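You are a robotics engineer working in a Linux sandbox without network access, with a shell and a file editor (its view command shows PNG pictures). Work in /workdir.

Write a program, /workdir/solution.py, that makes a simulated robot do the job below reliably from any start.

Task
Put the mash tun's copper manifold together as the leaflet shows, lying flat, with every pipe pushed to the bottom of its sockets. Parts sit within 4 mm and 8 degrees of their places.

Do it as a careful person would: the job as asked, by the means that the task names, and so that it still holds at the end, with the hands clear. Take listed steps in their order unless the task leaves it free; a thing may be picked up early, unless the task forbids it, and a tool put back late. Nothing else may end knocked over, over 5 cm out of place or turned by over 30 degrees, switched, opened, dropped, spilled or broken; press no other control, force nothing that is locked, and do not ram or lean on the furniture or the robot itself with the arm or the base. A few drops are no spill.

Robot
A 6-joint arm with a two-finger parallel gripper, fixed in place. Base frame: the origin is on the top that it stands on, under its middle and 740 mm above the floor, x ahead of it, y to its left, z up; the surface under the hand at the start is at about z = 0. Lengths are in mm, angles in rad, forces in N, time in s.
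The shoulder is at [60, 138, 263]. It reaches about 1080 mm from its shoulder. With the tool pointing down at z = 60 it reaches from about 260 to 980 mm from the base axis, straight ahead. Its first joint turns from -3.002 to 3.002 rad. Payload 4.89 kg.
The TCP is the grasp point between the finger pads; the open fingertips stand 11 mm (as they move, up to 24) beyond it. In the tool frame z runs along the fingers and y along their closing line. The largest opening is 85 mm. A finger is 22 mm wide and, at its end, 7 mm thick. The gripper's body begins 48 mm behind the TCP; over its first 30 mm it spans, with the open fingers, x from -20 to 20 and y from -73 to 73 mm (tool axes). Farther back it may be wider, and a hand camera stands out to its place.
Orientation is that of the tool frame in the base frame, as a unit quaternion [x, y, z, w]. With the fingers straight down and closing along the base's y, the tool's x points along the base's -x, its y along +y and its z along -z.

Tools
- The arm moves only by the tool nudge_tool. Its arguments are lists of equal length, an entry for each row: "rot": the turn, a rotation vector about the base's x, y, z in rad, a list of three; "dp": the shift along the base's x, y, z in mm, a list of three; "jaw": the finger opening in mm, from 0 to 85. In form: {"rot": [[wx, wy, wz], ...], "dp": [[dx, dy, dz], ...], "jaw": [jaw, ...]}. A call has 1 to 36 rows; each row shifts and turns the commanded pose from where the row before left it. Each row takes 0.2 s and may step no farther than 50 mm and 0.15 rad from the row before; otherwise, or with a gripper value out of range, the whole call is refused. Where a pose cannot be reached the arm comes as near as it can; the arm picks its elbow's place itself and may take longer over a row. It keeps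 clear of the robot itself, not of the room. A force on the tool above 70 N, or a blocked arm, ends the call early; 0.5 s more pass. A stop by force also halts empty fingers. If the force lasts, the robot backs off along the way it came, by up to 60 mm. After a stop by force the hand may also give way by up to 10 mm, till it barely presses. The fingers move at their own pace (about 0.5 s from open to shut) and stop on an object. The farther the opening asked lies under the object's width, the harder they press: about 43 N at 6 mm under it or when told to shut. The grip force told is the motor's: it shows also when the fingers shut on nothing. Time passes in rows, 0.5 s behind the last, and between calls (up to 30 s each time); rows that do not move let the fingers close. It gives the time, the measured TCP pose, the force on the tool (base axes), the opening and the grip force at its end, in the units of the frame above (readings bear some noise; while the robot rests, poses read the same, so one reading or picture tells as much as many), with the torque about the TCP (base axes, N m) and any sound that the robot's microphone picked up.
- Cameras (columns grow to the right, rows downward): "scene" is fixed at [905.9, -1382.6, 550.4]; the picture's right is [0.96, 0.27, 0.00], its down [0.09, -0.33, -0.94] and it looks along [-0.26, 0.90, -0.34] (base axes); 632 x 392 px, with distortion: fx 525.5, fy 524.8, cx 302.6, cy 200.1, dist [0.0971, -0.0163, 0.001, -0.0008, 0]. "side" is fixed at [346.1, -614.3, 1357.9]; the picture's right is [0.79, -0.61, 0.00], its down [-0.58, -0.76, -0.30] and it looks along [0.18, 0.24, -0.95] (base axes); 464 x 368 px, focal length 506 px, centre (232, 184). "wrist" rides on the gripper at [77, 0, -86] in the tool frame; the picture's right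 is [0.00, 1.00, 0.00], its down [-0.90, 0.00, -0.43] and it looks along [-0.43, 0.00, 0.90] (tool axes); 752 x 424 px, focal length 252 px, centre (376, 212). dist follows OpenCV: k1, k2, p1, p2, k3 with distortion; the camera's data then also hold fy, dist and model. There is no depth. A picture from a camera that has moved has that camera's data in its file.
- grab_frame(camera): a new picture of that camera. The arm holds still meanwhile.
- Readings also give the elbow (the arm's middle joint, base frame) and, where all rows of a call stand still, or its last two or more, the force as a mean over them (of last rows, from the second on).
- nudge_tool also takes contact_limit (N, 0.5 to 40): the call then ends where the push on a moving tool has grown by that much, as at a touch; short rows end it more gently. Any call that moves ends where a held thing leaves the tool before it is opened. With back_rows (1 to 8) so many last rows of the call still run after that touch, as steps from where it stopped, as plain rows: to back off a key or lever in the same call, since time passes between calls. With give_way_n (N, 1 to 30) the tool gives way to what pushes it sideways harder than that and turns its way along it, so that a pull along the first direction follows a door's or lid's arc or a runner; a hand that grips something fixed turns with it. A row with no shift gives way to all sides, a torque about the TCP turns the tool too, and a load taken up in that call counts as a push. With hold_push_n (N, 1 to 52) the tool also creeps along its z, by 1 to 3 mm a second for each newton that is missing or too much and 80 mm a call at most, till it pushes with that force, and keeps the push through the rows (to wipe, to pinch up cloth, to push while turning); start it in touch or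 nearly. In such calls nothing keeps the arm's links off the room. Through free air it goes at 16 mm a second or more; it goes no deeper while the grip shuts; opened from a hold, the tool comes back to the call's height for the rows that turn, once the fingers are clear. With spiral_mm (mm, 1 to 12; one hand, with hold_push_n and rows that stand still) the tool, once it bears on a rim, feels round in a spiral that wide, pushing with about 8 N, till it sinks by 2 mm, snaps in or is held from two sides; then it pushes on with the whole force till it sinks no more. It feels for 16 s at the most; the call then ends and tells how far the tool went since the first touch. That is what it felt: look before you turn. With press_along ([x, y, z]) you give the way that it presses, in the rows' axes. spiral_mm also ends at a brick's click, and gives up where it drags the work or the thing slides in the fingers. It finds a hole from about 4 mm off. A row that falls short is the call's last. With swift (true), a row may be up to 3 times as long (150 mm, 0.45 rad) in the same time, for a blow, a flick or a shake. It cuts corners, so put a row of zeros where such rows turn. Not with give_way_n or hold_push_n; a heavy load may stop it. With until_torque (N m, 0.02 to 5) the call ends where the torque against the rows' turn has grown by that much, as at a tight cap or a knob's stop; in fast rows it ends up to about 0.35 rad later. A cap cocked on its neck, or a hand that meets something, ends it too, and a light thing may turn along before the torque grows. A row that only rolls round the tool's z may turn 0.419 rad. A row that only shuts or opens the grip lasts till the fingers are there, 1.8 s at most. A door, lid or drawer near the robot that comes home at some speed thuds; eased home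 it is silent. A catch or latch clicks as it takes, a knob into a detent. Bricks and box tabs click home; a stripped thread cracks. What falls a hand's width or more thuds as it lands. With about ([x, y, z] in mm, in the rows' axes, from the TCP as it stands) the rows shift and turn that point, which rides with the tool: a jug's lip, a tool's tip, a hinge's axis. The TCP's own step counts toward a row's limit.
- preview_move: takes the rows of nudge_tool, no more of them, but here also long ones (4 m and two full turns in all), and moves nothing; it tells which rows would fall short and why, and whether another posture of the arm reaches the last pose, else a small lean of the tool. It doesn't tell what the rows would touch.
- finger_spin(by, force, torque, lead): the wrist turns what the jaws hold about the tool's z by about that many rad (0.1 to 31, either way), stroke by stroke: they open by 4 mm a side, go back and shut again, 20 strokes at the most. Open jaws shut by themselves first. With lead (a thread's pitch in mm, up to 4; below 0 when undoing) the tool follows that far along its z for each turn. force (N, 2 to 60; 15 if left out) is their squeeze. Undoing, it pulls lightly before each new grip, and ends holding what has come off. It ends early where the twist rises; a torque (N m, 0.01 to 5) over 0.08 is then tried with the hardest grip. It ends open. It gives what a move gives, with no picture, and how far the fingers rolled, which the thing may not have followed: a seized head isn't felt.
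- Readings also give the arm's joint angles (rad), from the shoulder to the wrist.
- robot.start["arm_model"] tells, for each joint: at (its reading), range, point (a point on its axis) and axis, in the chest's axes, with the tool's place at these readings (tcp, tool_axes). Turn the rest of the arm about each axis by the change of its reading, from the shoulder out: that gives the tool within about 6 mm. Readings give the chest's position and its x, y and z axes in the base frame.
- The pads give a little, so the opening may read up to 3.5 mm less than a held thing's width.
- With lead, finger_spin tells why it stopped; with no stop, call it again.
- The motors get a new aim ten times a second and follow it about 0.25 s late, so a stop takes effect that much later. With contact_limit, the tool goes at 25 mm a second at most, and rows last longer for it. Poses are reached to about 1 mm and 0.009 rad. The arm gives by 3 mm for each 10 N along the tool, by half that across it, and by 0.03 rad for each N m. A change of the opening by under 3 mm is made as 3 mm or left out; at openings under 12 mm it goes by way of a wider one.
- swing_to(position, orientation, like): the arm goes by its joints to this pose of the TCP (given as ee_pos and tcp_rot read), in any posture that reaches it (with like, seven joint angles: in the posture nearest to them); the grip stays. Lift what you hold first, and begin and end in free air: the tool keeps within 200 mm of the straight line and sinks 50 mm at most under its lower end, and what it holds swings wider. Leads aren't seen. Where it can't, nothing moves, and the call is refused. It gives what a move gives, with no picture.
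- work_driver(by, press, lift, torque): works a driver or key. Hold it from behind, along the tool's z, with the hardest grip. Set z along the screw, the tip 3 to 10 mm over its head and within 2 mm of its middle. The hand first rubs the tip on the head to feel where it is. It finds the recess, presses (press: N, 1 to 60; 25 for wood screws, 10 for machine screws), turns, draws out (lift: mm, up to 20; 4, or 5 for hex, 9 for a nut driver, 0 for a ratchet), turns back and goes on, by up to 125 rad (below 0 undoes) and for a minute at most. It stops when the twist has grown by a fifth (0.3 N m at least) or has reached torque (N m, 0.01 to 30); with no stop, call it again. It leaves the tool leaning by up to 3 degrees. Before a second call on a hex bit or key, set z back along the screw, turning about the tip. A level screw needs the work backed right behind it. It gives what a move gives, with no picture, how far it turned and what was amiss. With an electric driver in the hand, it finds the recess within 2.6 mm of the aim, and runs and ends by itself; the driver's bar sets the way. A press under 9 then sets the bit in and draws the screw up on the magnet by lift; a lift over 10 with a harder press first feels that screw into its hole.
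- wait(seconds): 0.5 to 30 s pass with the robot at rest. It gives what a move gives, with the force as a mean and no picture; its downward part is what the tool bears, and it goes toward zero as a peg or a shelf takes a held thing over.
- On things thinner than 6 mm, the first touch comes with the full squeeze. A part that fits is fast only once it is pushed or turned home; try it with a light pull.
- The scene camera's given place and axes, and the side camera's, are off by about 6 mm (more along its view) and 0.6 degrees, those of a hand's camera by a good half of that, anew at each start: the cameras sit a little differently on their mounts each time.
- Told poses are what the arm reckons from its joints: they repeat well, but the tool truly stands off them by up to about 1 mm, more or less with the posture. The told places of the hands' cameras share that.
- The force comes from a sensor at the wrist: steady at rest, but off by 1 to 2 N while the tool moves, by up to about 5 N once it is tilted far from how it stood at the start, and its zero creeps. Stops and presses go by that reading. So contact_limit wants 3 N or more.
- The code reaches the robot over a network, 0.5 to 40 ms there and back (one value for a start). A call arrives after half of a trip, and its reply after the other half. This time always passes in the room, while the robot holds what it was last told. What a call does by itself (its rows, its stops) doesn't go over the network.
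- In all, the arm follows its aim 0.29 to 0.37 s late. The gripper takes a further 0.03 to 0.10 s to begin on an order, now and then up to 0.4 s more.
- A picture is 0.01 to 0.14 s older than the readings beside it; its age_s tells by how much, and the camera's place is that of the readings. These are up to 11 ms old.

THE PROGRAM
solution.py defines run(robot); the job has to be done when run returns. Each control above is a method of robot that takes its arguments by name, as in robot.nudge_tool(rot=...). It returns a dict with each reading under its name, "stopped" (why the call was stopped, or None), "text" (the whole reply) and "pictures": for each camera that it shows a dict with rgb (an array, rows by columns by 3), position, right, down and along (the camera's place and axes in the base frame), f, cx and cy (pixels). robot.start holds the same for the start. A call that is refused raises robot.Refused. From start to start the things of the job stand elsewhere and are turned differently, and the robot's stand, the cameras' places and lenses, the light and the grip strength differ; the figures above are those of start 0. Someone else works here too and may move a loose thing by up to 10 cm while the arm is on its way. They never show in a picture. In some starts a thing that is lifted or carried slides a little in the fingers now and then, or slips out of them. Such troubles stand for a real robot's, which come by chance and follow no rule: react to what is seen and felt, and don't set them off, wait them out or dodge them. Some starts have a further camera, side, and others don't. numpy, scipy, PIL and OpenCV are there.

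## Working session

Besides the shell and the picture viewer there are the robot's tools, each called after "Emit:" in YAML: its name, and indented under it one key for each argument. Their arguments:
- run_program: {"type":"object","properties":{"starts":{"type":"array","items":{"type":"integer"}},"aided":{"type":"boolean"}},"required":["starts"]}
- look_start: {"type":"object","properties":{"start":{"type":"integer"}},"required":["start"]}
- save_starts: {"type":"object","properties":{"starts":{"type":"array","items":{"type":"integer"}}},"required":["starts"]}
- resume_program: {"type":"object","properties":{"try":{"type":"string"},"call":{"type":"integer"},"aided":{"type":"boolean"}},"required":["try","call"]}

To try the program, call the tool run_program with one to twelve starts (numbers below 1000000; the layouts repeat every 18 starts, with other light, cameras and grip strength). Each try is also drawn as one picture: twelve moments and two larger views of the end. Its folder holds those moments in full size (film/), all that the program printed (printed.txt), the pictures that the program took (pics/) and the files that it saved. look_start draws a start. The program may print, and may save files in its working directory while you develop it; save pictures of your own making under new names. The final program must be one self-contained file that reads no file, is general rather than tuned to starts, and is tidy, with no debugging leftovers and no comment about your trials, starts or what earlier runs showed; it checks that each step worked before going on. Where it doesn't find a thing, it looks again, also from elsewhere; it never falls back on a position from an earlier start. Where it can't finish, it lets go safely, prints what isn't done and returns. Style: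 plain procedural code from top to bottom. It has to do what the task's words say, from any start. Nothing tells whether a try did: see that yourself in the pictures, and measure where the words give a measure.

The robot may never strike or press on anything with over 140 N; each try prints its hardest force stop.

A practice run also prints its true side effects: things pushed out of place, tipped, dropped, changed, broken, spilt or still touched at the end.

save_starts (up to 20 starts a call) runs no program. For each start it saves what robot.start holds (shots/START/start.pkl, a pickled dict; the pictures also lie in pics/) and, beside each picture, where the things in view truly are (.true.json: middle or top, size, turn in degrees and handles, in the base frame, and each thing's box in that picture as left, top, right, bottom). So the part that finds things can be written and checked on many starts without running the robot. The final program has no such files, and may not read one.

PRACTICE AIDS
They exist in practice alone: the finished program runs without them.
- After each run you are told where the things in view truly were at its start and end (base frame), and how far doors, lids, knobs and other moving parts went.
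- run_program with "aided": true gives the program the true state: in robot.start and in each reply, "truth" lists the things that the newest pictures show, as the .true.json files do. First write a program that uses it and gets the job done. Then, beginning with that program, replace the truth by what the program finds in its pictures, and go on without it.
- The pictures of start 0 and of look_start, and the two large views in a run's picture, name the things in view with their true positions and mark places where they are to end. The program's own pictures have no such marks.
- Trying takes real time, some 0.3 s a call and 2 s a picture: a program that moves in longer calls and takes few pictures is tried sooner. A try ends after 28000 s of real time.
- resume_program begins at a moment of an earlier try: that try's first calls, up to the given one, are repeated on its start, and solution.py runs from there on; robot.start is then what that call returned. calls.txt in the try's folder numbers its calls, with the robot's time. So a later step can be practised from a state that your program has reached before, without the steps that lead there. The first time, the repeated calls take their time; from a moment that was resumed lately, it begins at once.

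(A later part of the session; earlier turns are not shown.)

```bash
cd /workdir; cat src/00_head.py src/10_arm.py src/20_shapes.py
```

```text
"""Put the mash tun's copper manifold together, in the order of its leaflet.

The joints are loose slip fits, so the manifold is built where it is to stay: flat on the
bench, with its back along the edge of the screwed-down pipe board, which takes the pushes.
Every part is found, and every joint is checked, by fitting its outline in the wrist camera.
Lengths are in mm and angles in rad, in the robot's base frame.
"""
from functools import lru_cache
from itertools import islice, product
from types import SimpleNamespace

import cv2
import numpy as np
from scipy import ndimage
from scipy.spatial.transform import Rotation

X, Y, Z = np.eye(3)
st = SimpleNamespace()


class Trouble(Exception):
    """A step did not work."""


# ---------------------------------------------------------------- geometry

def unit(v):
    return v / np.linalg.norm(v, axis=-1, keepdims=True)


def cross(a, b):
    return np.array([a[1] * b[2] - a[2] * b[1], a[2] * b[0] - a[0] * b[2], a[0] * b[1] - a[1] * b[0]])


def wrap(angle):
    return (angle + np.pi) % (2 * np.pi) - np.pi


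def level(angle):
    """The level unit vector with this bearing."""
    return np.array([np.cos(angle), np.sin(angle), 0.0])


def bearing(v):
    return np.arctan2(v[1], v[0])


def flat(v):
    return v * np.array([1.0, 1.0, 0.0])


def turn(rotvec):
    return Rotation.from_rotvec(rotvec).as_matrix()


def rotvec(R):
    return Rotation.from_matrix(R).as_rotvec()


def hand(heading, lean=(0.0, 0.0, 0.0)):
    """The tool pointing down with its camera looking along `heading`, then leant."""
    x = -level(heading)
    return turn(lean) @ np.column_stack([x, np.cross(-Z, x), -Z])


def tilt(towards, angle):
    """The turn that swings something that points down this far towards a bearing."""
    return angle * level(towards - np.pi / 2)


def heading_and_lean(R):
    axis = np.cross(-Z, R[:, 2])
    lean = axis / np.sinc(np.arccos(np.clip(-R[2, 2], -1, 1)) / np.pi)
    return bearing(-(turn(-lean) @ R)[:, 0]), lean


# ---------------------------------------------------------------- the arm

def read_arm(model):
    """Link lengths and joint ranges from the robot's description of itself."""
    point = np.array(model["point"]) + st.reply["chest position"]
    tcp = np.array(model["tcp"]) + st.reply["chest position"]
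    side, tool_z = np.array(model["axis"][1]), np.array(model["tool_axes"][2])

    def span(a, b):
        return np.linalg.norm(np.cross(point[b] - point[a], side))

    tool = (tcp - point[5]) @ tool_z
    st.arm = SimpleNamespace(
        shoulder=point[0], upper=span(1, 3), fore=span(3, 4), tool=tool,
        aside=(point[5] - point[0]) @ side, wrist_side=(point[5] - point[4]) @ side,
        wrist=np.linalg.norm(tcp - tool * tool_z - point[5]),
        bend=model["range"][3], roll=model["range"][6][1])


def posture(p, R):
    """Where the arm's wrist and forearm are for a tool pose, and how much reach and roll are left."""
    a = st.arm
    hub = p - a.tool * R[:, 2]
    out = flat(hub - a.shoulder)
    base = bearing(out) - np.arcsin(min(1.0, a.aside / np.linalg.norm(out)))
    side = level(base + np.pi / 2)
    back = unit(cross(side, R[:, 2]))
    wrist = hub + a.wrist * back
    inward = a.shoulder + a.aside * side - wrist
    stretch = np.linalg.norm(inward)
    longest, shortest = np.sqrt(a.upper ** 2 + a.fore ** 2 + 2 * a.upper * a.fore * np.cos(a.bend))
    along = min(1.0, (a.fore ** 2 + stretch ** 2 - a.upper ** 2) / (2 * a.fore * stretch))
    forearm = (along * inward + np.sqrt(max(0.0, 1 - along ** 2)) * cross(side, inward)) / stretch
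    return SimpleNamespace(
        base=base, roll=np.arctan2(cross(back, R[:, 0]) @ R[:, 2], back @ R[:, 0]),
        spare=min(longest - stretch, stretch - shortest, np.linalg.norm(out) - 255.0),
        joints=np.array([hub, wrist] + [wrist - a.wrist_side * side + d * forearm for d in (0, 70, 140, 210)]))


def reachable(p, R, spare=4.0):
    q = posture(p, R)
    return q.spare > spare and abs(q.roll) < st.arm.roll - 0.08


def tool_pose():
    """The measured pose of the tool."""
    return np.array(st.reply["ee_pos"], float), Rotation.from_quat(st.reply["tcp_rot"]).as_matrix()


def path(p0, R0, p1, R1, step, swing=0.14):
    """Poses along a straight way, with the wrist rolled the way round that its joint allows."""
    ends = []
    for p, R in ((p0, R0), (p1, R1)):
        q = posture(p, R)
        heading, lean = heading_and_lean(R)
        ends.append((q.base - q.roll + wrap(heading - q.base + q.roll), lean))
    (h0, l0), (h1, l1) = ends
    angle = abs(h1 - h0) + np.linalg.norm(l1 - l0)
    n = int(np.ceil(max(np.linalg.norm(p1 - p0) / step, angle / swing, 1e-6)))
    return [(p0 + (p1 - p0) * t, hand(h0 + (h1 - h0) * t, l0 + (l1 - l0) * t))
            for t in np.arange(1, n + 1) / n]


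def move(*legs, jaw=None, step=45.0, rest=0, **limits):
    """Go through poses (p, R) or (p, R, step); True if nothing stopped the arm."""
    if jaw is not None:
        st.jaw = float(np.clip(jaw, 0.0, 85.0))
    poses = [st.aim]
    for leg in legs:
        if len(poses) > 1:
            poses.append(poses[-1])
        poses += path(*poses[-1], leg[0], leg[1], leg[2] if len(leg) > 2 else step)
    poses += [poses[-1]] * max(rest, 2 - len(poses))
    for k in range(0, len(poses) - 1, 36):
        pairs = list(zip(poses[k:k + 36], poses[k + 1:k + 37]))
        st.reply = st.robot.nudge_tool(
            rot=[rotvec(b[1] @ a[1].T).tolist() for a, b in pairs],
            dp=[(b[0] - a[0]).tolist() for a, b in pairs], jaw=[st.jaw] * len(pairs), **limits)
        follow_aim(pairs[0][0], pairs[-1][1], bool(limits))
        follow_load()
        if st.reply["stopped"] or "out of reach" in st.reply["text"]:
            log("STOP", st.reply["stopped"][:45] if st.reply["stopped"] else "reach")  #D
            return False
    return True


def shift(offset, **options):
    return move((st.aim[0] + offset, st.aim[1]), **options)


def follow_aim(start, end, feeling):
    """Keep track of the commanded pose, about which the joints stick and slip by a millimetre."""
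    (p, R), way = tool_pose(), end[0] - start[0]
    miss, twist = p - end[0], rotvec(R @ end[1].T)
    if st.reply["stopped"] and way.any():
        end = end[0] + unit(way) * (unit(way) @ miss), end[1]
        miss = p - end[0]
    share = 0.25 * (not feeling and np.linalg.norm(way) > 5)
    if np.linalg.norm(miss) > 4 or np.linalg.norm(twist) > 0.03:
        share = 1.0
    st.aim = end[0] + share * miss, turn(share * twist) @ end[1]


def follow_load():
    """Keep track of what the hand holds, and notice when it is gone."""
    t = st.held
    if t is None:
        return
    p, R = tool_pose()
    t.p, t.R = p + R @ t.hold[0], R @ t.hold[1]
    if st.reply["grip_width"] < t.width - 5.0:
        log("SLIP", tell(t), "after %.1f s" % (st.reply["time"] - t.since), st.reply["stopped"])  #D
        st.held, t.lost = None, True
        raise Trouble(f"the {t.kind} slipped out of the fingers")


# ---------------------------------------------------------------- shapes

ARM, SOCKET, PITCH = 30.0, 18.0, 84.0      # a fitting's arm, a socket's depth, prong to prong
PIPE_R, FITTING_R, BOARD = 11.0, 13.0, 6.0
LENGTH = {"short pipe": 60.0, "drilled pipe": 160.0, "riser": 105.0, "stop end": 20.0, "hose tail": 52.0}
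FACETS = unit(np.array([d for d in np.ndindex(5, 5, 5) if np.gcd.reduce(np.array(d) - 2) == 1]) - 2.0)


def solid(points):
    """A convex solid: its points, and how far it reaches along each of FACETS."""
    points = np.reshape(points, (-1, 3)).astype(float)
    return SimpleNamespace(points=points, low=points.min(0), high=points.max(0), reach=(points @ FACETS.T).max(0))


def rod(a, b, radius, sides=48):
    axis = unit(b - a)
    across = unit(np.cross(axis, [1.0, 2.0, 3.0]))
    ring = turn(np.outer(np.arange(sides) * 2 * np.pi / sides, axis)) @ (radius * across)
    return np.array([a + ring, b + ring])


def ball(radius):
    return np.array([rod(np.zeros(3), Z, radius * np.cos(a))[0] + Z * radius * np.sin(a)
                     for a in np.linspace(-1.5, 1.5, 23)])


def loft(low, high, grid=(2, 2, 2)):
    """Points filling the space between two level rectangles (x0, x1, y0, y1, z)."""
    points = []
    for x0, x1, y0, y1, z in np.linspace(low, high, grid[2]):
        points += [(x, y, z) for x in np.linspace(x0, x1, grid[0]) for y in np.linspace(y0, y1, grid[1])]
    return np.array(points)


def box(x0, x1, y0, y1, z0, z1, grid=(2, 2, 2)):
    return loft((x0, x1, y0, y1, z0), (x0, x1, y0, y1, z1), grid)


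# Pipes, stop ends and the hose tail lie along their own x, which points out of the socket.
# The tee's run is along its x and the elbow has an arm there; both have another along -y.
SHAPES = {kind: [solid(points) for points in solids] for kind, solids in {
    "tee": [rod(-ARM * X, ARM * X, FITTING_R), rod(0 * X, -ARM * Y, FITTING_R), rod(0 * X, ARM * Z, FITTING_R)],
    "elbow": [rod(0 * X, ARM * X, FITTING_R), rod(0 * X, -ARM * Y, FITTING_R), ball(FITTING_R)],
    "short pipe": [rod(-30 * X, 30 * X, PIPE_R)],
    "drilled pipe": [rod(-80 * X, 80 * X, PIPE_R)],
    "riser": [rod(-52.5 * X, 52.5 * X, PIPE_R)],
    "stop end": [rod(-10 * X, 10 * X, FITTING_R)],
    "hose tail": [rod(0 * X, 26 * X, FITTING_R), rod(-26 * X, 0 * X, 6.3)],
    "long board": [box(-75, 75, -146.5, 83.5, 0, BOARD)],
    "small board": [box(-85, 85, -50, 50, 0, BOARD)],
    "block": [box(-22, 22, -22, 22, 0, 22)],
    "leaflet": [loft((-210, 210, 0, 200, 0), (-210, 210, 133, 136, 266), (9, 2, 9))],
}.items()}
UPRIGHT = turn(np.pi / 2 * Y)              # x points down


def thing(kind, p, R=np.eye(3)):
    return SimpleNamespace(kind=kind, p=np.array(p, float), R=np.array(R, float),
                           lost=False, fitted=False, joined_to=None, tried=[])


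def corners(t):
    return t.p + np.vstack([s.points for s in SHAPES[t.kind]]) @ t.R.T


def outside(t):
    """Points all over a part."""
    return t.p + np.vstack([np.linspace(*np.split(s.points[::6], 2), 9).reshape(-1, 3) for s in SHAPES[t.kind]]) @ t.R.T


def seat(t, way):
    """The pipe's end or the socket's bottom that faces most nearly along `way`: its place and its axis."""
    depth = {"tee": ARM - SOCKET, "elbow": ARM - SOCKET, "stop end": 10 - SOCKET, "hose tail": 26 - SOCKET}
    axes = {"tee": [X, -X, -Y, Z], "elbow": [X, -Y], "stop end": [X], "hose tail": [X]}.get(t.kind, [X, -X])
    axis = max((t.R @ a for a in axes), key=lambda a: a @ way)
    return t.p + axis * (depth[t.kind] if t.kind in depth else LENGTH[t.kind] / 2), axis


def radius(kind):
    return PIPE_R if kind in ("short pipe", "drilled pipe", "riser") else FITTING_R


def fingertip(opening):
    """How far the fingertips stand beyond the TCP."""
    return np.interp(opening, [22, 26, 43, 60, 85], [24.0, 23.8, 22.2, 18.9, 11.0])


@lru_cache(maxsize=None)
def hand_pieces(opening):
    """The hand as convex clouds of points, in the tool's frame."""
    y, tip = opening / 2, fingertip(opening)
    finger = [loft((-11, 11, y, y + 7, tip), (-11, 11, y, y + 14, tip - 10), (4, 2, 3)),
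              loft((-11, 11, y, y + 14, tip - 15), (-11, 11, y, y + 15, tip - 38), (4, 2, 4)),
              loft((-14, 14, y + 1, y + 25, tip - 39), (-19, 19, 5, 72, -75), (3, 4, 5))]
    body = [box(-20, 20, -40, 40, -50, -75, (3, 6, 2)), box(-20, 20, -72, 72, -75, -100, (3, 9, 2)),
            box(38, 100, -15, 15, -125, -76, (5, 3, 4)), box(-56, -32, -17, 17, -120, -80, (2, 3, 3))]
    column = np.vstack([rod(-z * Z, -(z + 17) * Z, 41.0, 16) for z in range(100, 300, 34)]).reshape(-1, 3)
    return finger + [piece * [1, -1, 1] for piece in finger] + body + [column]
```

```bash
cd /workdir; cat src/30_vision.py src/35_search.py src/38_routes.py
```

```text
# ---------------------------------------------------------------- pictures

def develop(picture):
    """A wrist picture with its colours split into what tells copper, brass, wood and paper."""
    rgb = picture["rgb"].astype(np.float32)
    if picture.get("dist") is not None:
        f, fy = picture["f"], picture.get("fy", picture["f"])
        lens = np.array([[f, 0, picture["cx"]], [0, fy, picture["cy"]], [0, 0, 1]], float)
        plain = np.array([[f, 0, picture["cx"]], [0, f, picture["cy"]], [0, 0, 1]], float)
        rgb = cv2.undistort(rgb, lens, np.array(picture["dist"], float), None, plain)
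    sample = rgb[::4, ::4].reshape(-1, 3)
    grey = sample[(np.ptp(sample, axis=1) < 0.3 * sample.max(1)) & (sample.max(1) > 45)]
    bench = np.median(grey / grey.mean(1, keepdims=True), axis=0) * np.median(grey.mean(1))
    r, g, b = cv2.split(cv2.GaussianBlur(rgb * (100 / bench).astype(np.float32), (0, 0), 0.6))
    light = (r + g + b) / 3
    warm, red = r - b, r - 1.45 * g + 0.45 * b
    coloured = warm > 0.25 * light + 5
    copper = coloured & (red > 0.31 * warm)
    glare = (rgb.max(2) > 240) & ~copper
    view = SimpleNamespace(
        p=np.array(picture["position"], float), f=picture["f"],
        R=np.column_stack([picture["right"], picture["down"], picture["along"]]),
        centre=np.array([picture["cx"], picture["cy"]]) - 0.5, shape=light.shape, white=np.minimum(r, b),
        edges={"copper": 120 * red / (light + 15), "brass": 70 * warm / (light + 15), "wood": 0.5 * warm},
        stuff={"copper": np.where(glare, 0, 2.0 * copper - 1),
               "wood": np.where(copper | glare, 0, 2.0 * coloured - 1),
               "brass": np.where(coloured & ~copper, 1.0 * (warm > 0.58 * light), np.where(glare, 0, -1))},
        tool=tool_pose(), opening=st.reply["grip_width"])
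    mask_hand(view)
    return view


def mask_hand(view):
    view.hand = np.zeros(view.shape, np.uint8)
    for piece in hand_pieces(round(view.opening))[:8]:
        paint(view.hand, project(view, view.tool[0] + piece @ view.tool[1].T))
    view.hand = grow(view.hand, 3 if st.mount.any() else 12)


def look():
    return develop(st.robot.grab_frame(camera="wrist")["pictures"]["wrist"])


def camera(view, mount=None):
    """The camera's place and axes, set right by what is known of its mount."""
    mount = st.mount if mount is None else mount
    return view.p + view.R @ mount[:3], view.R @ turn(mount[3:])


def project(view, points, mount=None):
    p, R = camera(view, mount)
    seen = (points - p) @ R
    return view.f * seen[..., :2] / np.maximum(seen[..., 2:], 4.0) + view.centre


def on_level(view, pixel, z):
    """The point at height z that a pixel shows."""
    p, R = camera(view)
    ray = R @ np.append((pixel - view.centre) / view.f, 1.0)
    return p + ray * (z - p[2]) / min(ray[2], -1e-3)


def sample(image, pixels, outside=0.0, smooth=False):
    grid = pixels.reshape(-1, 2)[:, ::-1].T
    return ndimage.map_coordinates(image, grid, order=int(smooth), cval=outside).reshape(pixels.shape[:-1])


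def paint(mask, pixels):
    corners = np.round(cv2.convexHull(np.clip(pixels, -2e4, 2e4).astype(np.float32)) * 16).astype(np.int32)
    cv2.fillConvexPoly(mask, corners, 1, shift=4)


def grow(mask, pixels):
    return cv2.dilate(mask, cv2.getStructuringElement(cv2.MORPH_ELLIPSE, (2 * pixels + 1,) * 2))


def silhouette(view, things, shape=None, corner=(0, 0)):
    mask = np.zeros(shape or view.shape, np.uint8)
    for t in things:
        for s in SHAPES[t.kind]:
            paint(mask, project(view, t.p + s.points @ t.R.T) - corner)
    return mask


def material(kind):
    return {"hose tail": "brass", "leaflet": "paper", "long board": "wood", "small board": "wood",
            "block": "wood"}.get(kind, "copper")


def hidden(view, kind, ignore=None):
    """Where the hand or a known thing would be mistaken for a thing of this kind, or hide it."""
    unlike_wood = material(kind) == "copper" or (ignore is not None and ignore.p[2] > 100)
    others = [t for t in st.things if t is not ignore and not t.lost and not (unlike_wood and t.kind.endswith("board"))]
    return view.hand | silhouette(view, others)


def outline(view, t, covered):
    """The free stretches of a thing's outline: points in its frame, pixels and outward normals."""
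    points, normals = [], []
    for s in SHAPES[t.kind]:
        pixels = project(view, t.p + s.points @ t.R.T)
        ring = cv2.convexHull(pixels.astype(np.float32), returnPoints=False)[:, 0]
        ring = np.append(ring, ring[0])
        sides = np.diff(pixels[ring], axis=0)
        way = np.append(0.0, np.cumsum(np.linalg.norm(sides, axis=1)))
        at = np.arange(0.1, way[-1], max(1.5, way[-1] / 500))
        k = np.searchsorted(way, at) - 1
        share = ((at - way[k]) / (way[k + 1] - way[k]))[:, None]
        points.append(s.points[ring[k]] * (1 - share) + s.points[ring[k + 1]] * share)
        normals.append(unit(sides[k])[:, ::-1] * [1, -1])
    points, normals = np.vstack(points), np.vstack(normals)
    pixels = project(view, t.p + points @ t.R.T)
    free = sample(silhouette(view, [t]), pixels + 2.2 * normals) == 0
    for mask, offset in ((view.hand, -3.0), (covered, 0.7), (covered, 3.0)):
        free &= sample(mask, pixels + offset * normals, outside=1) == 0
    return points[free], pixels[free], normals[free]


def edge_offsets(image, pixels, normals, reach):
    """How far along each normal the picture's edge lies; nan where there is none."""
    steps = np.arange(-reach - 1.0, reach + 1.01, 0.5)
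    profile = sample(image, pixels[:, None] + steps[:, None] * normals[:, None], np.nan, smooth=True)
    drop = np.nan_to_num(profile[:, :-2] - profile[:, 2:])
    before, peak, after = drop[:, :-2], drop[:, 1:-1], drop[:, 2:]
    liking = np.exp(-0.5 * (steps[2:-2] / reach) ** 2) * (peak >= np.maximum(before, after))
    k = np.arange(len(drop)), np.argmax(peak * liking, axis=1)
    fine = 0.25 * (after - before)[k] / np.maximum((2 * peak - before - after)[k], 1e-3)
    return np.where((peak * liking)[k] > 4.0, steps[k[1] + 2] + fine, np.nan)


def freedoms(shifts=(), turns=()):
    """The ways in which a fit may move a thing, each as long as is likely."""
    return np.array([np.append(v, np.zeros(3)) for v in shifts] + [np.append(np.zeros(3), v) for v in turns]).T


def upright(t):
    return t.kind in LENGTH and abs(t.R[2, 0]) > 0.7


def fit(views, t, free=None, reaches=(5, 4, 3, 2, 2), mount=False):
    """Move a thing, and the camera's mount if asked, until its outline lies on the pictures' edges.

    Returns the share of the outline that the pictures bear out.
    """
    if free is None:
        free = freedoms([10 * X, 10 * Y], [] if upright(t) else [0.3 * Z])
    n = free.shape[1]
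    p0, R0, mount0 = t.p, t.R, st.mount
    x = np.zeros(n + 1 + 6 * mount)

    def unpack(x):
        twist = free @ x[:n]
        change = x[n + 1:] * np.repeat([4.0, 0.007], 3) if mount else 0.0
        return p0 + twist[:3], turn(twist[3:]) @ R0, mount0 + change

    def misses(x, matches):
        p, R, m = unpack(x)
        return np.concatenate([((project(view, p + points @ R.T, m) - edge) * normals).sum(1) + 0.3 * x[n]
                               for view, points, edge, normals in matches])

    covers = [hidden(view, t.kind, t) for view in views]
    for reach in reaches:
        matches, total = [], 0
        for view, covered in zip(views, covers):
            points, pixels, normals = outline(view, t, covered)
            offsets = edge_offsets(view.edges[material(t.kind)], pixels, normals, reach)
            ok = np.isfinite(offsets)
            matches.append((view, points[ok], (pixels + offsets[:, None] * normals)[ok], normals[ok]))
            total += len(ok)
        if sum(len(m[1]) for m in matches) < 12:
            return 0.0
        miss = misses(x, matches)
        slope = np.column_stack([(misses(x + d, matches) - miss) / 1e-3 for d in 1e-3 * np.eye(len(x))])
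        change = np.zeros(len(x))
        for _ in range(5):
            weight = 1 / (1 + ((miss + slope @ change) / (0.25 * reach)) ** 2)
            change = -np.linalg.solve(slope.T * weight @ slope + np.eye(len(x)), slope.T * weight @ miss + x)
        x = x + change
        t.p, t.R, st.mount = unpack(x)
    t.miss = misses(x, matches)  #D
    t.bias = 0.3 * x[n]  #D
    return np.count_nonzero(np.abs(misses(x, matches)) < 1.0) / total


def rests(kind):
    """The ways in which a thing can rest on the bench: its turn, its height, the yaws to try."""
    round_trip, half = np.radians(np.arange(0, 360, 10)), np.radians(np.arange(0, 180, 6))
    if kind in ("tee", "elbow"):
        return [(np.eye(3), FITTING_R, round_trip)]
    if kind not in LENGTH:
        return [(np.eye(3), 0.0, half)]
    lying = (np.eye(3), radius(kind), round_trip if kind == "hose tail" else half)
    return [lying] if kind == "drilled pipe" else [(UPRIGHT, LENGTH[kind] / 2, [0.0]), lying]


def stencil(view, t):
    """+1 on a thing's silhouette and -1 on a band round it, with the pixel of its corner."""
    pixels = project(view, corners(t))
    band = int(np.clip(0.12 * np.ptp(pixels, axis=0).min(), 2, 8))
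    corner = np.floor(pixels.min(0)).astype(int) - band - 1
    size = np.minimum(np.ceil(pixels.max(0)).astype(int) + band + 2 - corner, 900)
    inside = silhouette(view, [t], tuple(size[::-1]), corner)
    return 2.0 * inside.astype(np.float32) - grow(inside, band), corner


def cutout(image, corner, shape):
    shift = np.array([[1, 0, -corner[0]], [0, 1, -corner[1]]], np.float32)
    return cv2.warpAffine(image, shift, (int(shape[1]), int(shape[0])), flags=cv2.INTER_NEAREST)


def evidence(view, kind, ignore=None):
    """+1 where a picture shows a kind's material, -1 where it does not, 0 where it cannot tell."""
    return (view.stuff[material(kind)] * (hidden(view, kind, ignore) == 0)).astype(np.float32)


def agreement(views, t, enough=0.6):
    """How well the pictures that show a thing's place agree with its being there, from -1 to 1."""
    marks = []
    for view in views:
        pattern, corner = stencil(view, t)
        seen = pattern * cutout(evidence(view, t.kind, t), corner, pattern.shape)
        marks.append(np.array([seen.sum(), np.abs(seen).sum()]) / max(np.count_nonzero(pattern), 1))
    good, shown = np.sum(marks, axis=0)
    return good / max(shown, enough)


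def search(view, kind, near=None, within=150.0, raised=0.0):
    """Things of a kind that a picture may show on the bench, or that far above it, the likeliest first."""
    marks = evidence(view, kind)
    blobs = marks > 0 if material(kind) != "wood" else (view.stuff["wood"] >= 0) & (view.hand == 0)
    blobs = cv2.morphologyEx(blobs.astype(np.uint8), cv2.MORPH_CLOSE, np.ones((3, 3)))
    _, _, boxes, centres = cv2.connectedComponentsWithStats(blobs)
    found = []
    for (left, top, width, height, area), centre in zip(boxes[1:], centres[1:]):
        for R, z, yaws in rests(kind) if area > 25 else []:
            p = on_level(view, centre, z + raised)
            if np.linalg.norm(p) > 1190 or (near is not None and np.linalg.norm(flat(p - near)) > within):
                continue
            if not 0.3 < area / np.count_nonzero(stencil(view, thing(kind, p, R))[0] > 0) < 4:
                continue
            best = (0.35, None)
            for yaw in yaws:
                t = thing(kind, p, turn(yaw * Z) @ R)
                pattern, corner = stencil(view, t)
                slack = np.array([width, height]) // 2 + 2
                window = cutout(marks, corner - slack, pattern.shape + 2 * slack[::-1])
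                _, score, _, at = cv2.minMaxLoc(cv2.matchTemplate(window, pattern, cv2.TM_CCORR))
                if score / np.count_nonzero(pattern) > best[0]:
                    t.p = on_level(view, centre + at - slack, z + raised)
                    best = (score / np.count_nonzero(pattern), t)
            if best[1] is not None:
                found.append(best)
    return [t for _, t in sorted(found, key=lambda pair: -pair[0])]


def best_match(views, kind, near=None, within=150.0, least=0.68):
    """The thing of a kind that all these pictures agree on best, or None."""
    best = (least, None)
    for view in views:
        for t in search(view, kind, near, within)[:3]:
            score = 0.4 * fit([view], t) + 0.6 * min(agreement([view], t), agreement(views, t) + 0.1)
            if score > best[0]:
                best = (score, t)
                t.score = score  #D
    return best[1]


def track(views, t, free=None, reach=8):
    """Follow a thing that is about where it was; False, with its place kept, if it is not there."""
    p, R = t.p, t.R
    for step in (0 * X, -5 * X, 5 * X, -5 * Y, 5 * Y):
        t.p, t.R = p + st.board.R @ step, R
        support = fit(views, t, free, reaches=(reach, 5, 3, 2, 2))
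        t.seen = "%.2f/%.2f/%.1f%s" % (support, agreement(views, t, 0.1), getattr(t, "bias", 0), "+" * bool(step.any()))  #D
        if support > 0.5 and agreement(views, t, 0.1) > 0.45:
            return True
    t.p, t.R = p, R
    return False

# ---------------------------------------------------------------- keeping clear

def distance(points, t):
    """About how near a cloud of points comes to a thing; 40 stands for far."""
    local, least = (points - t.p) @ t.R, 40.0
    for s in SHAPES[t.kind]:
        near = local[np.all((local > s.low - least) & (local < s.high + least), axis=1)]
        if len(near):
            least = min(least, (near @ FACETS.T - s.reach).max(1).min())
    return least


def hand_cloud(opening, load=None):
    """Points on the hand, and on what it holds, in the tool's frame."""
    return np.vstack(hand_pieces(round(opening)) + ([outside(thing(load.kind, *load.hold))] if load else []))


def room(p, R, cloud, ignore=()):
    """How near the hand at a pose, or its arm, comes to any known thing, and the hand's lowest height."""
    points, least = p + cloud @ R.T, 30.0
    arm = (posture(p, R).joints[:, None] + 55 * FACETS[::3]).reshape(-1, 3)
    low, high = points.min(0) - 120, points.max(0) + 120
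    for t in st.things:
        if t.lost or t is st.held or any(t is s for s in ignore):
            continue
        if t.kind == "leaflet":
            least = min(least, distance(points, t) - 8, distance(arm, t) - 8)
        elif t is st.board or np.all((t.p > low) & (t.p < high)):
            least = min(least, distance(points, t))
        if t.p[2] > 40:
            least = min(least, distance(arm, t))
    return least, points[:, 2].min()


def drawn_back(p, R, height, plumb):
    """A pose moved back along the fingers, or straight up, until the TCP is at least that high."""
    p = p + max(0.0, height - p[2]) * (Z if plumb else R[:, 2] / R[2, 2])
    for _ in range(20):
        if posture(p, R).spare < 3:
            p = p - 5 * unit(flat(p))
    return p, R


def route(p, R, opening):
    """The lowest clear way to a pose: up, across, perhaps by way of the open bench, and down."""
    start, goal = st.aim, (p, R)
    cloud = hand_cloud(opening, st.held)
    floor = 25.0 if st.held or np.linalg.norm(flat(p - start[0])) < 60 else 58.0
    if p[2] > 200 and any(t.lost for t in st.things):
        floor = 125.0 - 85.0 * (st.held is not None)

    def clear(a, b, need, lowest):
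        for pose in path(*a, *b, 12.0, 0.1):
            if not reachable(*pose, spare=0.0):
                return False
            near, low = room(*pose, cloud)
            if near < need or low < lowest:
                return False
        return True

    out, back = min(8.0, room(*start, cloud)[0] - 1), min(8.0, room(*goal, cloud)[0] - 1)
    if min(out, back) > 5 and clear(start, goal, min(out, back), floor):
        return [goal]
    for slack, detour in product((0.0, 4.0), (False, True)):
        for height, plumb in product((55, 70, 90, 120, 160, 210, 270, 340), (bool(st.held), not st.held)):
            a, b = drawn_back(*start, height, plumb), drawn_back(*goal, height, plumb)
            if not (clear(start, a, out - slack, -5) and clear(b, goal, back - slack, -5)):
                continue
            hub = on_board(st.board, 260, -170, height + 20)
            for vias in [[(hub, a[1])], [(hub, b[1])], [(hub, a[1]), (hub, b[1])]] if detour else [[]]:
                stops = [a] + vias + [b]
                if all(clear(*leg, 7.0 - slack, floor) for leg in zip(stops, stops[1:])):
                    first = [(*a, 20.0)] if np.linalg.norm(a[0] - start[0]) > 0.5 else []
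                    return first + stops[1:] + ([(*goal, 20.0)] if np.linalg.norm(b[0] - p) > 0.5 else [])
    return None


def travel(p, R, jaw=None):
    """Go to a pose by a clear way; empty fingers close as it begins and open when it ends."""
    jaw = st.jaw if jaw is None or st.held else jaw
    narrow = min(jaw, st.jaw)
    legs = route(p, R, st.held.width if st.held else narrow)
    if legs is None:
        raise Trouble("there is no clear way for the hand")
    if not move(*legs, jaw=narrow, rest=1):
        raise Trouble("the arm was stopped on its way")
    if jaw > narrow + 1:
        move(jaw=jaw)
```

```bash
cd /workdir; cat src/40_room.py src/45_lost.py src/70_job.py
```

```text
# ---------------------------------------------------------------- the bench

def on_board(board, u, v, z=0.0):
    return board.p + board.R @ [u, v, z]


def stocked(board):
    """What a board holds, where it has its places for them."""
    along = board.R @ turn(np.pi / 2 * Z)
    if board.kind == "long board":
        return [thing(kind, on_board(board, u, v, BOARD + radius(kind)), along)
                for kind, v in (("drilled pipe", 0), ("stop end", -122)) for u in (50, 0, -50)]
    return [thing("short pipe", on_board(board, -40, v, BOARD + PIPE_R), board.R) for v in (-25, 25)] + [
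        thing("riser", on_board(board, 51, 24, BOARD + 52.5), UPRIGHT)]


def find_board(views, kind):
    """A board is told from other wood, and its ends from each other, by what it holds."""
    best = (0.45, None)
    for view in views:
        for board in search(view, kind)[:4]:
            fit([view], board, reaches=(8, 5, 3, 2))
            middle = SHAPES[kind][0].points.mean(0) * [1, 1, 0]
            for t in (board, thing(kind, board.p + 2 * board.R @ middle, board.R @ turn(np.pi * Z))):
                score = min(agreement([view], t), 0.3 + np.mean([agreement([view], s) for s in stocked(t)]))
                if score > best[0]:
                    best = (score, t)
                    t.score = score  #D
    return best[1]


def find_leaflets(views):
    """The leaflets that stand behind the boards, by the white of their lower edges and corners."""
    rise = unit(np.array([0, 133.0, 266.0]))
    border = [(u * X + 7 * rise, u * X - 7 * Y) for u in np.linspace(-200, 200, 9)]
    border += [(side * 203 * X + up * rise, side * 217 * X + up * rise) for side in (-1, 1) for up in (8, 20, 40, 70)]
    whites = [np.where(view.hand | silhouette(view, st.things), np.nan, np.log(view.white + 10)) for view in views]

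    def scores(places):
        R = st.board.R @ turn(np.outer(places[:, 2], Z))
        points = np.einsum("nij,kmj->nkmi", R, border) + (st.board.p + places[:, :2] @ st.board.R.T[:2])[:, None, None]
        seen = np.array([sample(white, project(view, points), np.nan) for view, white in zip(views, whites)])
        contrast = np.clip((seen[..., 0] - seen[..., 1]) / 0.3, -1, 1)
        return np.nansum(contrast, (0, 2)) / (np.isfinite(contrast).sum((0, 2)) + 6)

    places = np.mgrid[-700:1100:10, 60:240:6, -0.15:0.16:0.03].reshape(3, -1).T
    marks, leaflets = scores(places), []
    while marks.max() > 0.45:
        close = places[np.argmax(marks)] + np.mgrid[-12:13:2, -8:9:2, -0.03:0.031:0.01].reshape(3, -1).T
        fine = scores(close)
        u, v, yaw = close[fine > fine.max() - 0.02].mean(0)
        leaflets.append(thing("leaflet", on_board(st.board, u, v), st.board.R @ turn(yaw * Z)))
        leaflets[-1].score = fine.max()  #D
        marks[np.abs(places[:, 0] - u) < 400] = 0
    return leaflets


def look_from(point, heading, lean=0.0):
    """Take a picture with the camera at a point, or as near to it as the arm reaches."""
    R = hand(heading, tilt(bearing(point), lean))
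    p = point - R @ st.lens
    for _ in range(40):
        if posture(p, R).spare < 10:
            p = p + 10 * unit(flat(p)) * (1 if np.linalg.norm(flat(p)) < 500 else -1)
    travel(p, R, jaw=85)
    return look()


def overviews():
    """Pictures of the bench from one place after another."""
    wall = bearing(st.board.R[:, 1])
    for u, v, z, heading, lean in ((220, -200, 380, 0, 0), (330, -60, 400, 0, 0), (430, -130, 380, -1.0, 0.2),
                                   (500, -20, 330, -0.4, 0.45), (250, -300, 330, -1.6, 0), (40, -150, 330, 0.5, 0),
                                   (150, -20, 330, -2.6, 0), (560, -120, 300, 0.2, 0.45)):
        try:
            yield look_from(on_board(st.board, u, v, z), wall + heading, lean)
        except Trouble:
            continue


def survey():
    """Find the boards, the leaflets and every part, and learn how the camera sits on the hand."""
    st.things, st.mount, (p, R) = [], np.zeros(6), st.aim
    move((flat(p) + max(p[2], 380) * Z, R), jaw=85)
    for azimuth in (0.0, -0.6, 0.6, -1.2, 1.2):
        move((430 * level(azimuth) + 380 * Z, hand(azimuth)), rest=1)
        views = [look()]
        st.board = find_board(views, "long board")
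        if st.board is not None:
            break
    else:
        raise Trouble("the board with the drilled pipes is not to be seen")
    st.things = [st.board] + stocked(st.board)
    wall = bearing(st.board.R[:, 1])
    for u, v, z, heading in ((0, 0, 300, np.pi), (-70, -35, 200, -np.pi / 2), (0, -110, 200, 0)):
        views.append(look_from(on_board(st.board, u, v, z), wall + heading))
    more = overviews()
    views += islice(more, 3)
    if fit(views, st.board, reaches=(14, 10, 6, 4, 3, 2, 2), mount=True) < 0.4:
        raise Trouble("the pictures of the pipe board do not agree")
    for view in views:
        mask_hand(view)
    st.things = [st.board] + stocked(st.board)
    st.things += find_leaflets(views)
    wanted = ["small board", "tee", "elbow", "elbow", "hose tail"]
    while True:
        for kind in list(wanted):
            t = find_board(views, kind) if kind == "small board" else best_match(views[4:], kind)
            if t is not None:
                wanted.remove(kind)
                st.things.append(t)
                if kind == "small board":
                    st.things += stocked(t) + [thing("block", on_board(t, 51, 24), t.R)]
        if not wanted:
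            log("survey", st.mount[:3], np.degrees(st.mount[3:]), *[tell(t) for t in st.things if t.kind in ("leaflet", "tee", "elbow", "hose tail")])  #D
            return
        views.append(next(more, None))
        if views[-1] is None:
            raise Trouble("not to be seen: " + ", ".join(wanted))


# ---------------------------------------------------------------- parts that have moved

def loose_things():
    return [t for t in st.things if material(t.kind) in ("copper", "brass") and not t.fitted and t is not st.held]


def glance():
    """Take a picture, and note the loose parts that it shows to be gone."""
    view = look()
    for t in loose_things():
        t.lost = t.lost or agreement([view], t) < -0.15
    return view


def close_views(p):
    """Two pictures of a place from near by, from either side if the arm gets there."""
    out, views = bearing(p), []
    lean = 0.45 if np.linalg.norm(p) > 900 else 0.0
    for aside in ((-70, -150), (70, 0)):
        for height, across in product((210, 280, 350), aside):
            point = flat(p) - (40 + height * lean) * level(out) + across * level(out + np.pi / 2) + height * Z
            try:
                views.append(look_from(point, out, lean))
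                break
            except Trouble:
                continue
    return views


def lying_as(views, kind, near):
    """How a part lies that may have come down on the bench, on a board or across other parts."""
    best = (0.55, None)
    st.top = 0.0  #D
    for view, raised in product(views, (0.0, 8.0, 22.0)):
        for t in search(view, kind, near, 70.0, raised)[:2]:
            tips = [0.12 * t.R[:, 1], 0.2 * t.R[:, 2]] + [0.12 * t.R[:, 0]] * (kind not in LENGTH)
            free = freedoms([10 * X, 10 * Y, 6 * Z], tips) if raised else None
            score = 0.5 * fit(views, t, free, (9, 6, 4, 3, 2, 2)) + 0.5 * agreement(views, t, 0.4) - 0.06 * (raised > 0)
            st.top = max(getattr(st, "top", 0), score)  #D
            if score > best[0] and corners(t)[:, 2].min() > -3:
                best = (score, t)
                t.score = score  #D
    return best[1]


def find_again(t):
    """Look for a part that is not where it was: from here, round its old place, then all over the bench."""
    def pictures():
        yield look()
        for aside in (0, -160, 160):
            try:
                yield look_from(flat(t.p) - 90 * unit(flat(t.p)) + aside * cross(Z, unit(flat(t.p))) + 340 * Z, bearing(t.p))
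            except Trouble:
                continue
        yield from overviews()

    last, ruled_out = t.p, []
    for view in pictures():
        hints = search(view, t.kind, last, 200.0, 5.0)[:2] + search(view, t.kind)[:1]
        for hint in hints:
            far = np.linalg.norm(hint.p - last) > 200
            if any(np.linalg.norm(hint.p - p) < 40 for p in ruled_out) or (far and agreement([view], hint) < 0.7):
                continue
            found = lying_as(close_views(hint.p), t.kind, hint.p)
            if found is not None:
                facing = {"stop end": t.R[:, 0], "riser": found.p}.get(t.kind)
                turned = facing is not None and not upright(found) and found.R[:, 0] @ facing < 0
                t.p, t.R, t.lost = found.p, found.R @ turn(np.pi * Z * turned), False
                log("found again", tell(t), "z/pitch %.1f %.0f score %.2f" % (t.p[2], np.degrees(np.arcsin(np.clip(t.R[2, 0], -1, 1))), found.score), true_of(t))  #D
                return
            log("ruled out", tell(hint), st.top)  #D
            ruled_out.append(hint.p)
    raise Trouble(f"the {t.kind} is not to be seen")


def find_lost():
    for t in loose_things():
        if t.lost:
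            find_again(t)


# ---------------------------------------------------------------- the job

# The leaflet's steps: the part, the step whose part takes it, and the way there in the board's axes.
STEPS = [("tee", None, None),
         ("short pipe", 0, -Y), ("short pipe", 0, Y), ("elbow", 1, -Y), ("elbow", 2, Y),
         ("drilled pipe", 0, X), ("drilled pipe", 3, X), ("drilled pipe", 4, X),
         ("stop end", 5, X), ("stop end", 6, X), ("stop end", 7, X),
         ("riser", 0, Z), ("hose tail", 11, Z)]


def next_part(kind):
    """The handiest loose part of a kind, once the other loose parts are out of the way of the work."""
    find_lost()
    site = on_board(st.board, *SITE)
    t = min((s for s in loose_things() if s.kind == kind), key=lambda s: np.linalg.norm(s.p - site))
    for s in loose_things():
        if s is not t and in_the_way(s, prongs=kind not in ("tee", "short pipe", "elbow")):
            put_aside(s)
    return t


def place_tee(t):
    """Lay the tee beside the board, with its run along the board's edge."""
    goal = thing("tee", on_board(st.board, *SITE, FITTING_R), st.board.R @ turn(np.pi / 2 * Z))
    for _ in range(5):
        if not t.lost and np.linalg.norm(t.p - goal.p) < 2.5 and abs(rotvec(t.R @ goal.R.T)[2]) < 0.04:
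            t.fitted = True
            return
        set_down(fetch(t, any_grasps, [goal]).goal)
        back_off(STAND_OFF - 45)
        t.lost = not track([glance()], t)
        log("tee", tell(t), t.seen, true_of(t))  #D
    raise Trouble("the tee does not stay where it is put")


def look_over():
    """Measure what is built; a part that has gone from it is loose again, with all that it carried."""
    views = [look_from(on_board(st.board, *place), bearing(st.board.R[:, 0]) + heading)
             for place, heading in (((190, 0, 290), -np.pi / 2), ((215, -38, 190), 0), ((70, -80, 300), 0))]
    for k, t in enumerate(st.built):
        if t is None or (radius(t.kind) == PIPE_R and any(s is not None and s.joined_to is t for s in st.built)):
            continue
        if upright(t):
            track(views, t, freedoms([3 * X, 3 * Y, 3 * Z], [0.02 * X, 0.02 * Y]))
        else:
            track(views, t, freedoms([4 * X, 4 * Y], [(0.005 if t.kind == "stop end" else 0.04) * Z]))
    lay_pipes()
    for k, (kind, parent, _) in enumerate(STEPS):
        t = st.built[k]
        if t is not None:
            t.lost = agreement(views, t, 0.2) < 0.0
            if t.lost or (parent is not None and st.built[parent] is None):
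                t.fitted, st.built[k] = False, None
    log("over", *["%s %s %s;" % (tell(t), getattr(t, "seen", ""), true_of(t)) for t in st.built if t and radius(t.kind) > 12])  #D


def deviations():
    """How far each fitting is from its place, in the board's axes."""
    U, V = st.board.R[:, 0], st.board.R[:, 1]
    tee, elbows = st.built[0], st.built[3:5]
    middle = np.median([tee.p @ V] + [(t.p - PITCH * t.way) @ V for t in elbows])
    places = [tee.p + U * (EDGE - across_board(tee.p)) + V * (middle - tee.p @ V)]
    for t, (kind, parent, way) in zip(st.built[1:], STEPS[1:]):
        if t is not None:
            base = st.built[parent]
            places.append(places[parent] + t.way * ((t.p - base.p) @ t.way - gap_to(t, base, t.way)))
    return [(t, (t.p - p) @ st.board.R) for t, p in zip(st.built, places) if radius(t.kind) == FITTING_R]


def poke(t, push):
    """Push a fitting along the bench with the side of the fingertips; False if they have no room."""
    way = unit(push)
    height = 13.0 if way @ st.board.R[:, 0] > 0.5 else 7.5
    touch = flat(t.p) + way * (((corners(t) - t.p) @ way).min() - 11) + Z * (height + fingertip(12))
    ready = touch - 5 * way
    for R in (hand(bearing(way)), hand(bearing(-way))):
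        if all(reachable(p, R) and room(p, R, hand_cloud(12), [t])[0] > 0 for p in (ready, touch)):
            travel(ready + 30 * Z, R, jaw=12)
            if move((ready, R), contact_limit=5):
                move((touch + push, R), step=1.5, contact_limit=6)
                t.p = t.p + push
            log("poked", tell(t), Bv(push), Bv(st.reply["contact_force"]), true_of(t))  #D
            shift(-4 * way)
            back_off()
            return True
    return False


def true_up():
    """Close up and straighten whatever has crept."""
    U, V = st.board.R[:, 0], st.board.R[:, 1]
    look_over()
    for _ in range(4):
        if None in st.built[:11]:
            return
        pushes = []
        for t, (u, v, _) in deviations():
            if t.kind == "elbow" and v * (t.way @ V) > 2:
                pushes.append((t, -(abs(v) + 0.7) * t.way))
            if t.kind == "elbow" and u < -2.5:                       # it has ridden up the board's edge
                pushes.append((t, (1 - u) * U))
            if t.kind == "stop end" and u > 2:
                pushes.append((t, -(u + 0.7) * U))
            if t.kind == "stop end" and abs(v) > 2.5:
                pushes.append((t, -v * V))
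        log("deviations", *[d for _, d in deviations()], len(pushes))  #D
        if not any([poke(t, push) for t, push in pushes]):
            return
        look_over()


def build():
    """Take the steps that are still open."""
    for k, (kind, parent, way) in enumerate(STEPS):
        if st.built[k] is not None:
            continue
        if kind == "riser":
            true_up()
        if None in st.built[:k]:
            break
        t = next_part(kind)
        if parent is None:
            place_tee(t)
        elif way[2]:
            stand_on(t, st.built[parent])
        else:
            push_on(t, st.built[parent], st.board.R @ way)
        st.built[k] = t
    else:
        true_up()
    if None in st.built:
        raise Trouble("a part has come out of the manifold")


def take_stock():
    """After a setback, free the hand and trust no place that has not been seen again."""
    held = st.held
    let_go()
    if held is not None:
        held.lost = True
    if st.built[1] is not None:
        look_over()
    elif st.built[0] is not None:
        tee, st.built[0] = st.built[0], None
        tee.fitted, tee.lost = False, True


def run(robot):
    st.robot, st.reply, st.jaw = robot, robot.start, 85.0
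    st.held, st.board, st.things, st.built = None, None, [], [None] * len(STEPS)
    read_arm(robot.start["arm_model"])
    st.aim = p, R = tool_pose()
    st.lens = (np.array(robot.start["pictures"]["wrist"]["position"]) - p) @ R
    surveyed, setbacks = False, []
    while len(setbacks) < 30 and setbacks.count(st.built.count(None)) < 8:
        try:
            if setbacks:
                take_stock()
            if not surveyed:
                survey()
                surveyed = True
            build()
            break
        except Exception as trouble:
            print("Setback:", trouble)
            log(__import__("traceback").format_exc()) if not isinstance(trouble, Trouble) else None  #D
            setbacks.append(st.built.count(None))
    else:
        let_go()
    missing = [kind for (kind, _, _), t in zip(STEPS, st.built) if t is None]
    astray = [] if missing else [t.kind for t, off in deviations() if np.linalg.norm(off) > 4]
    if missing or astray:
        print("Not done. Not fitted:", ", ".join(missing) or "none", "- out of place:", ", ".join(astray) or "none")
    else:
        print("The manifold is together.")
```

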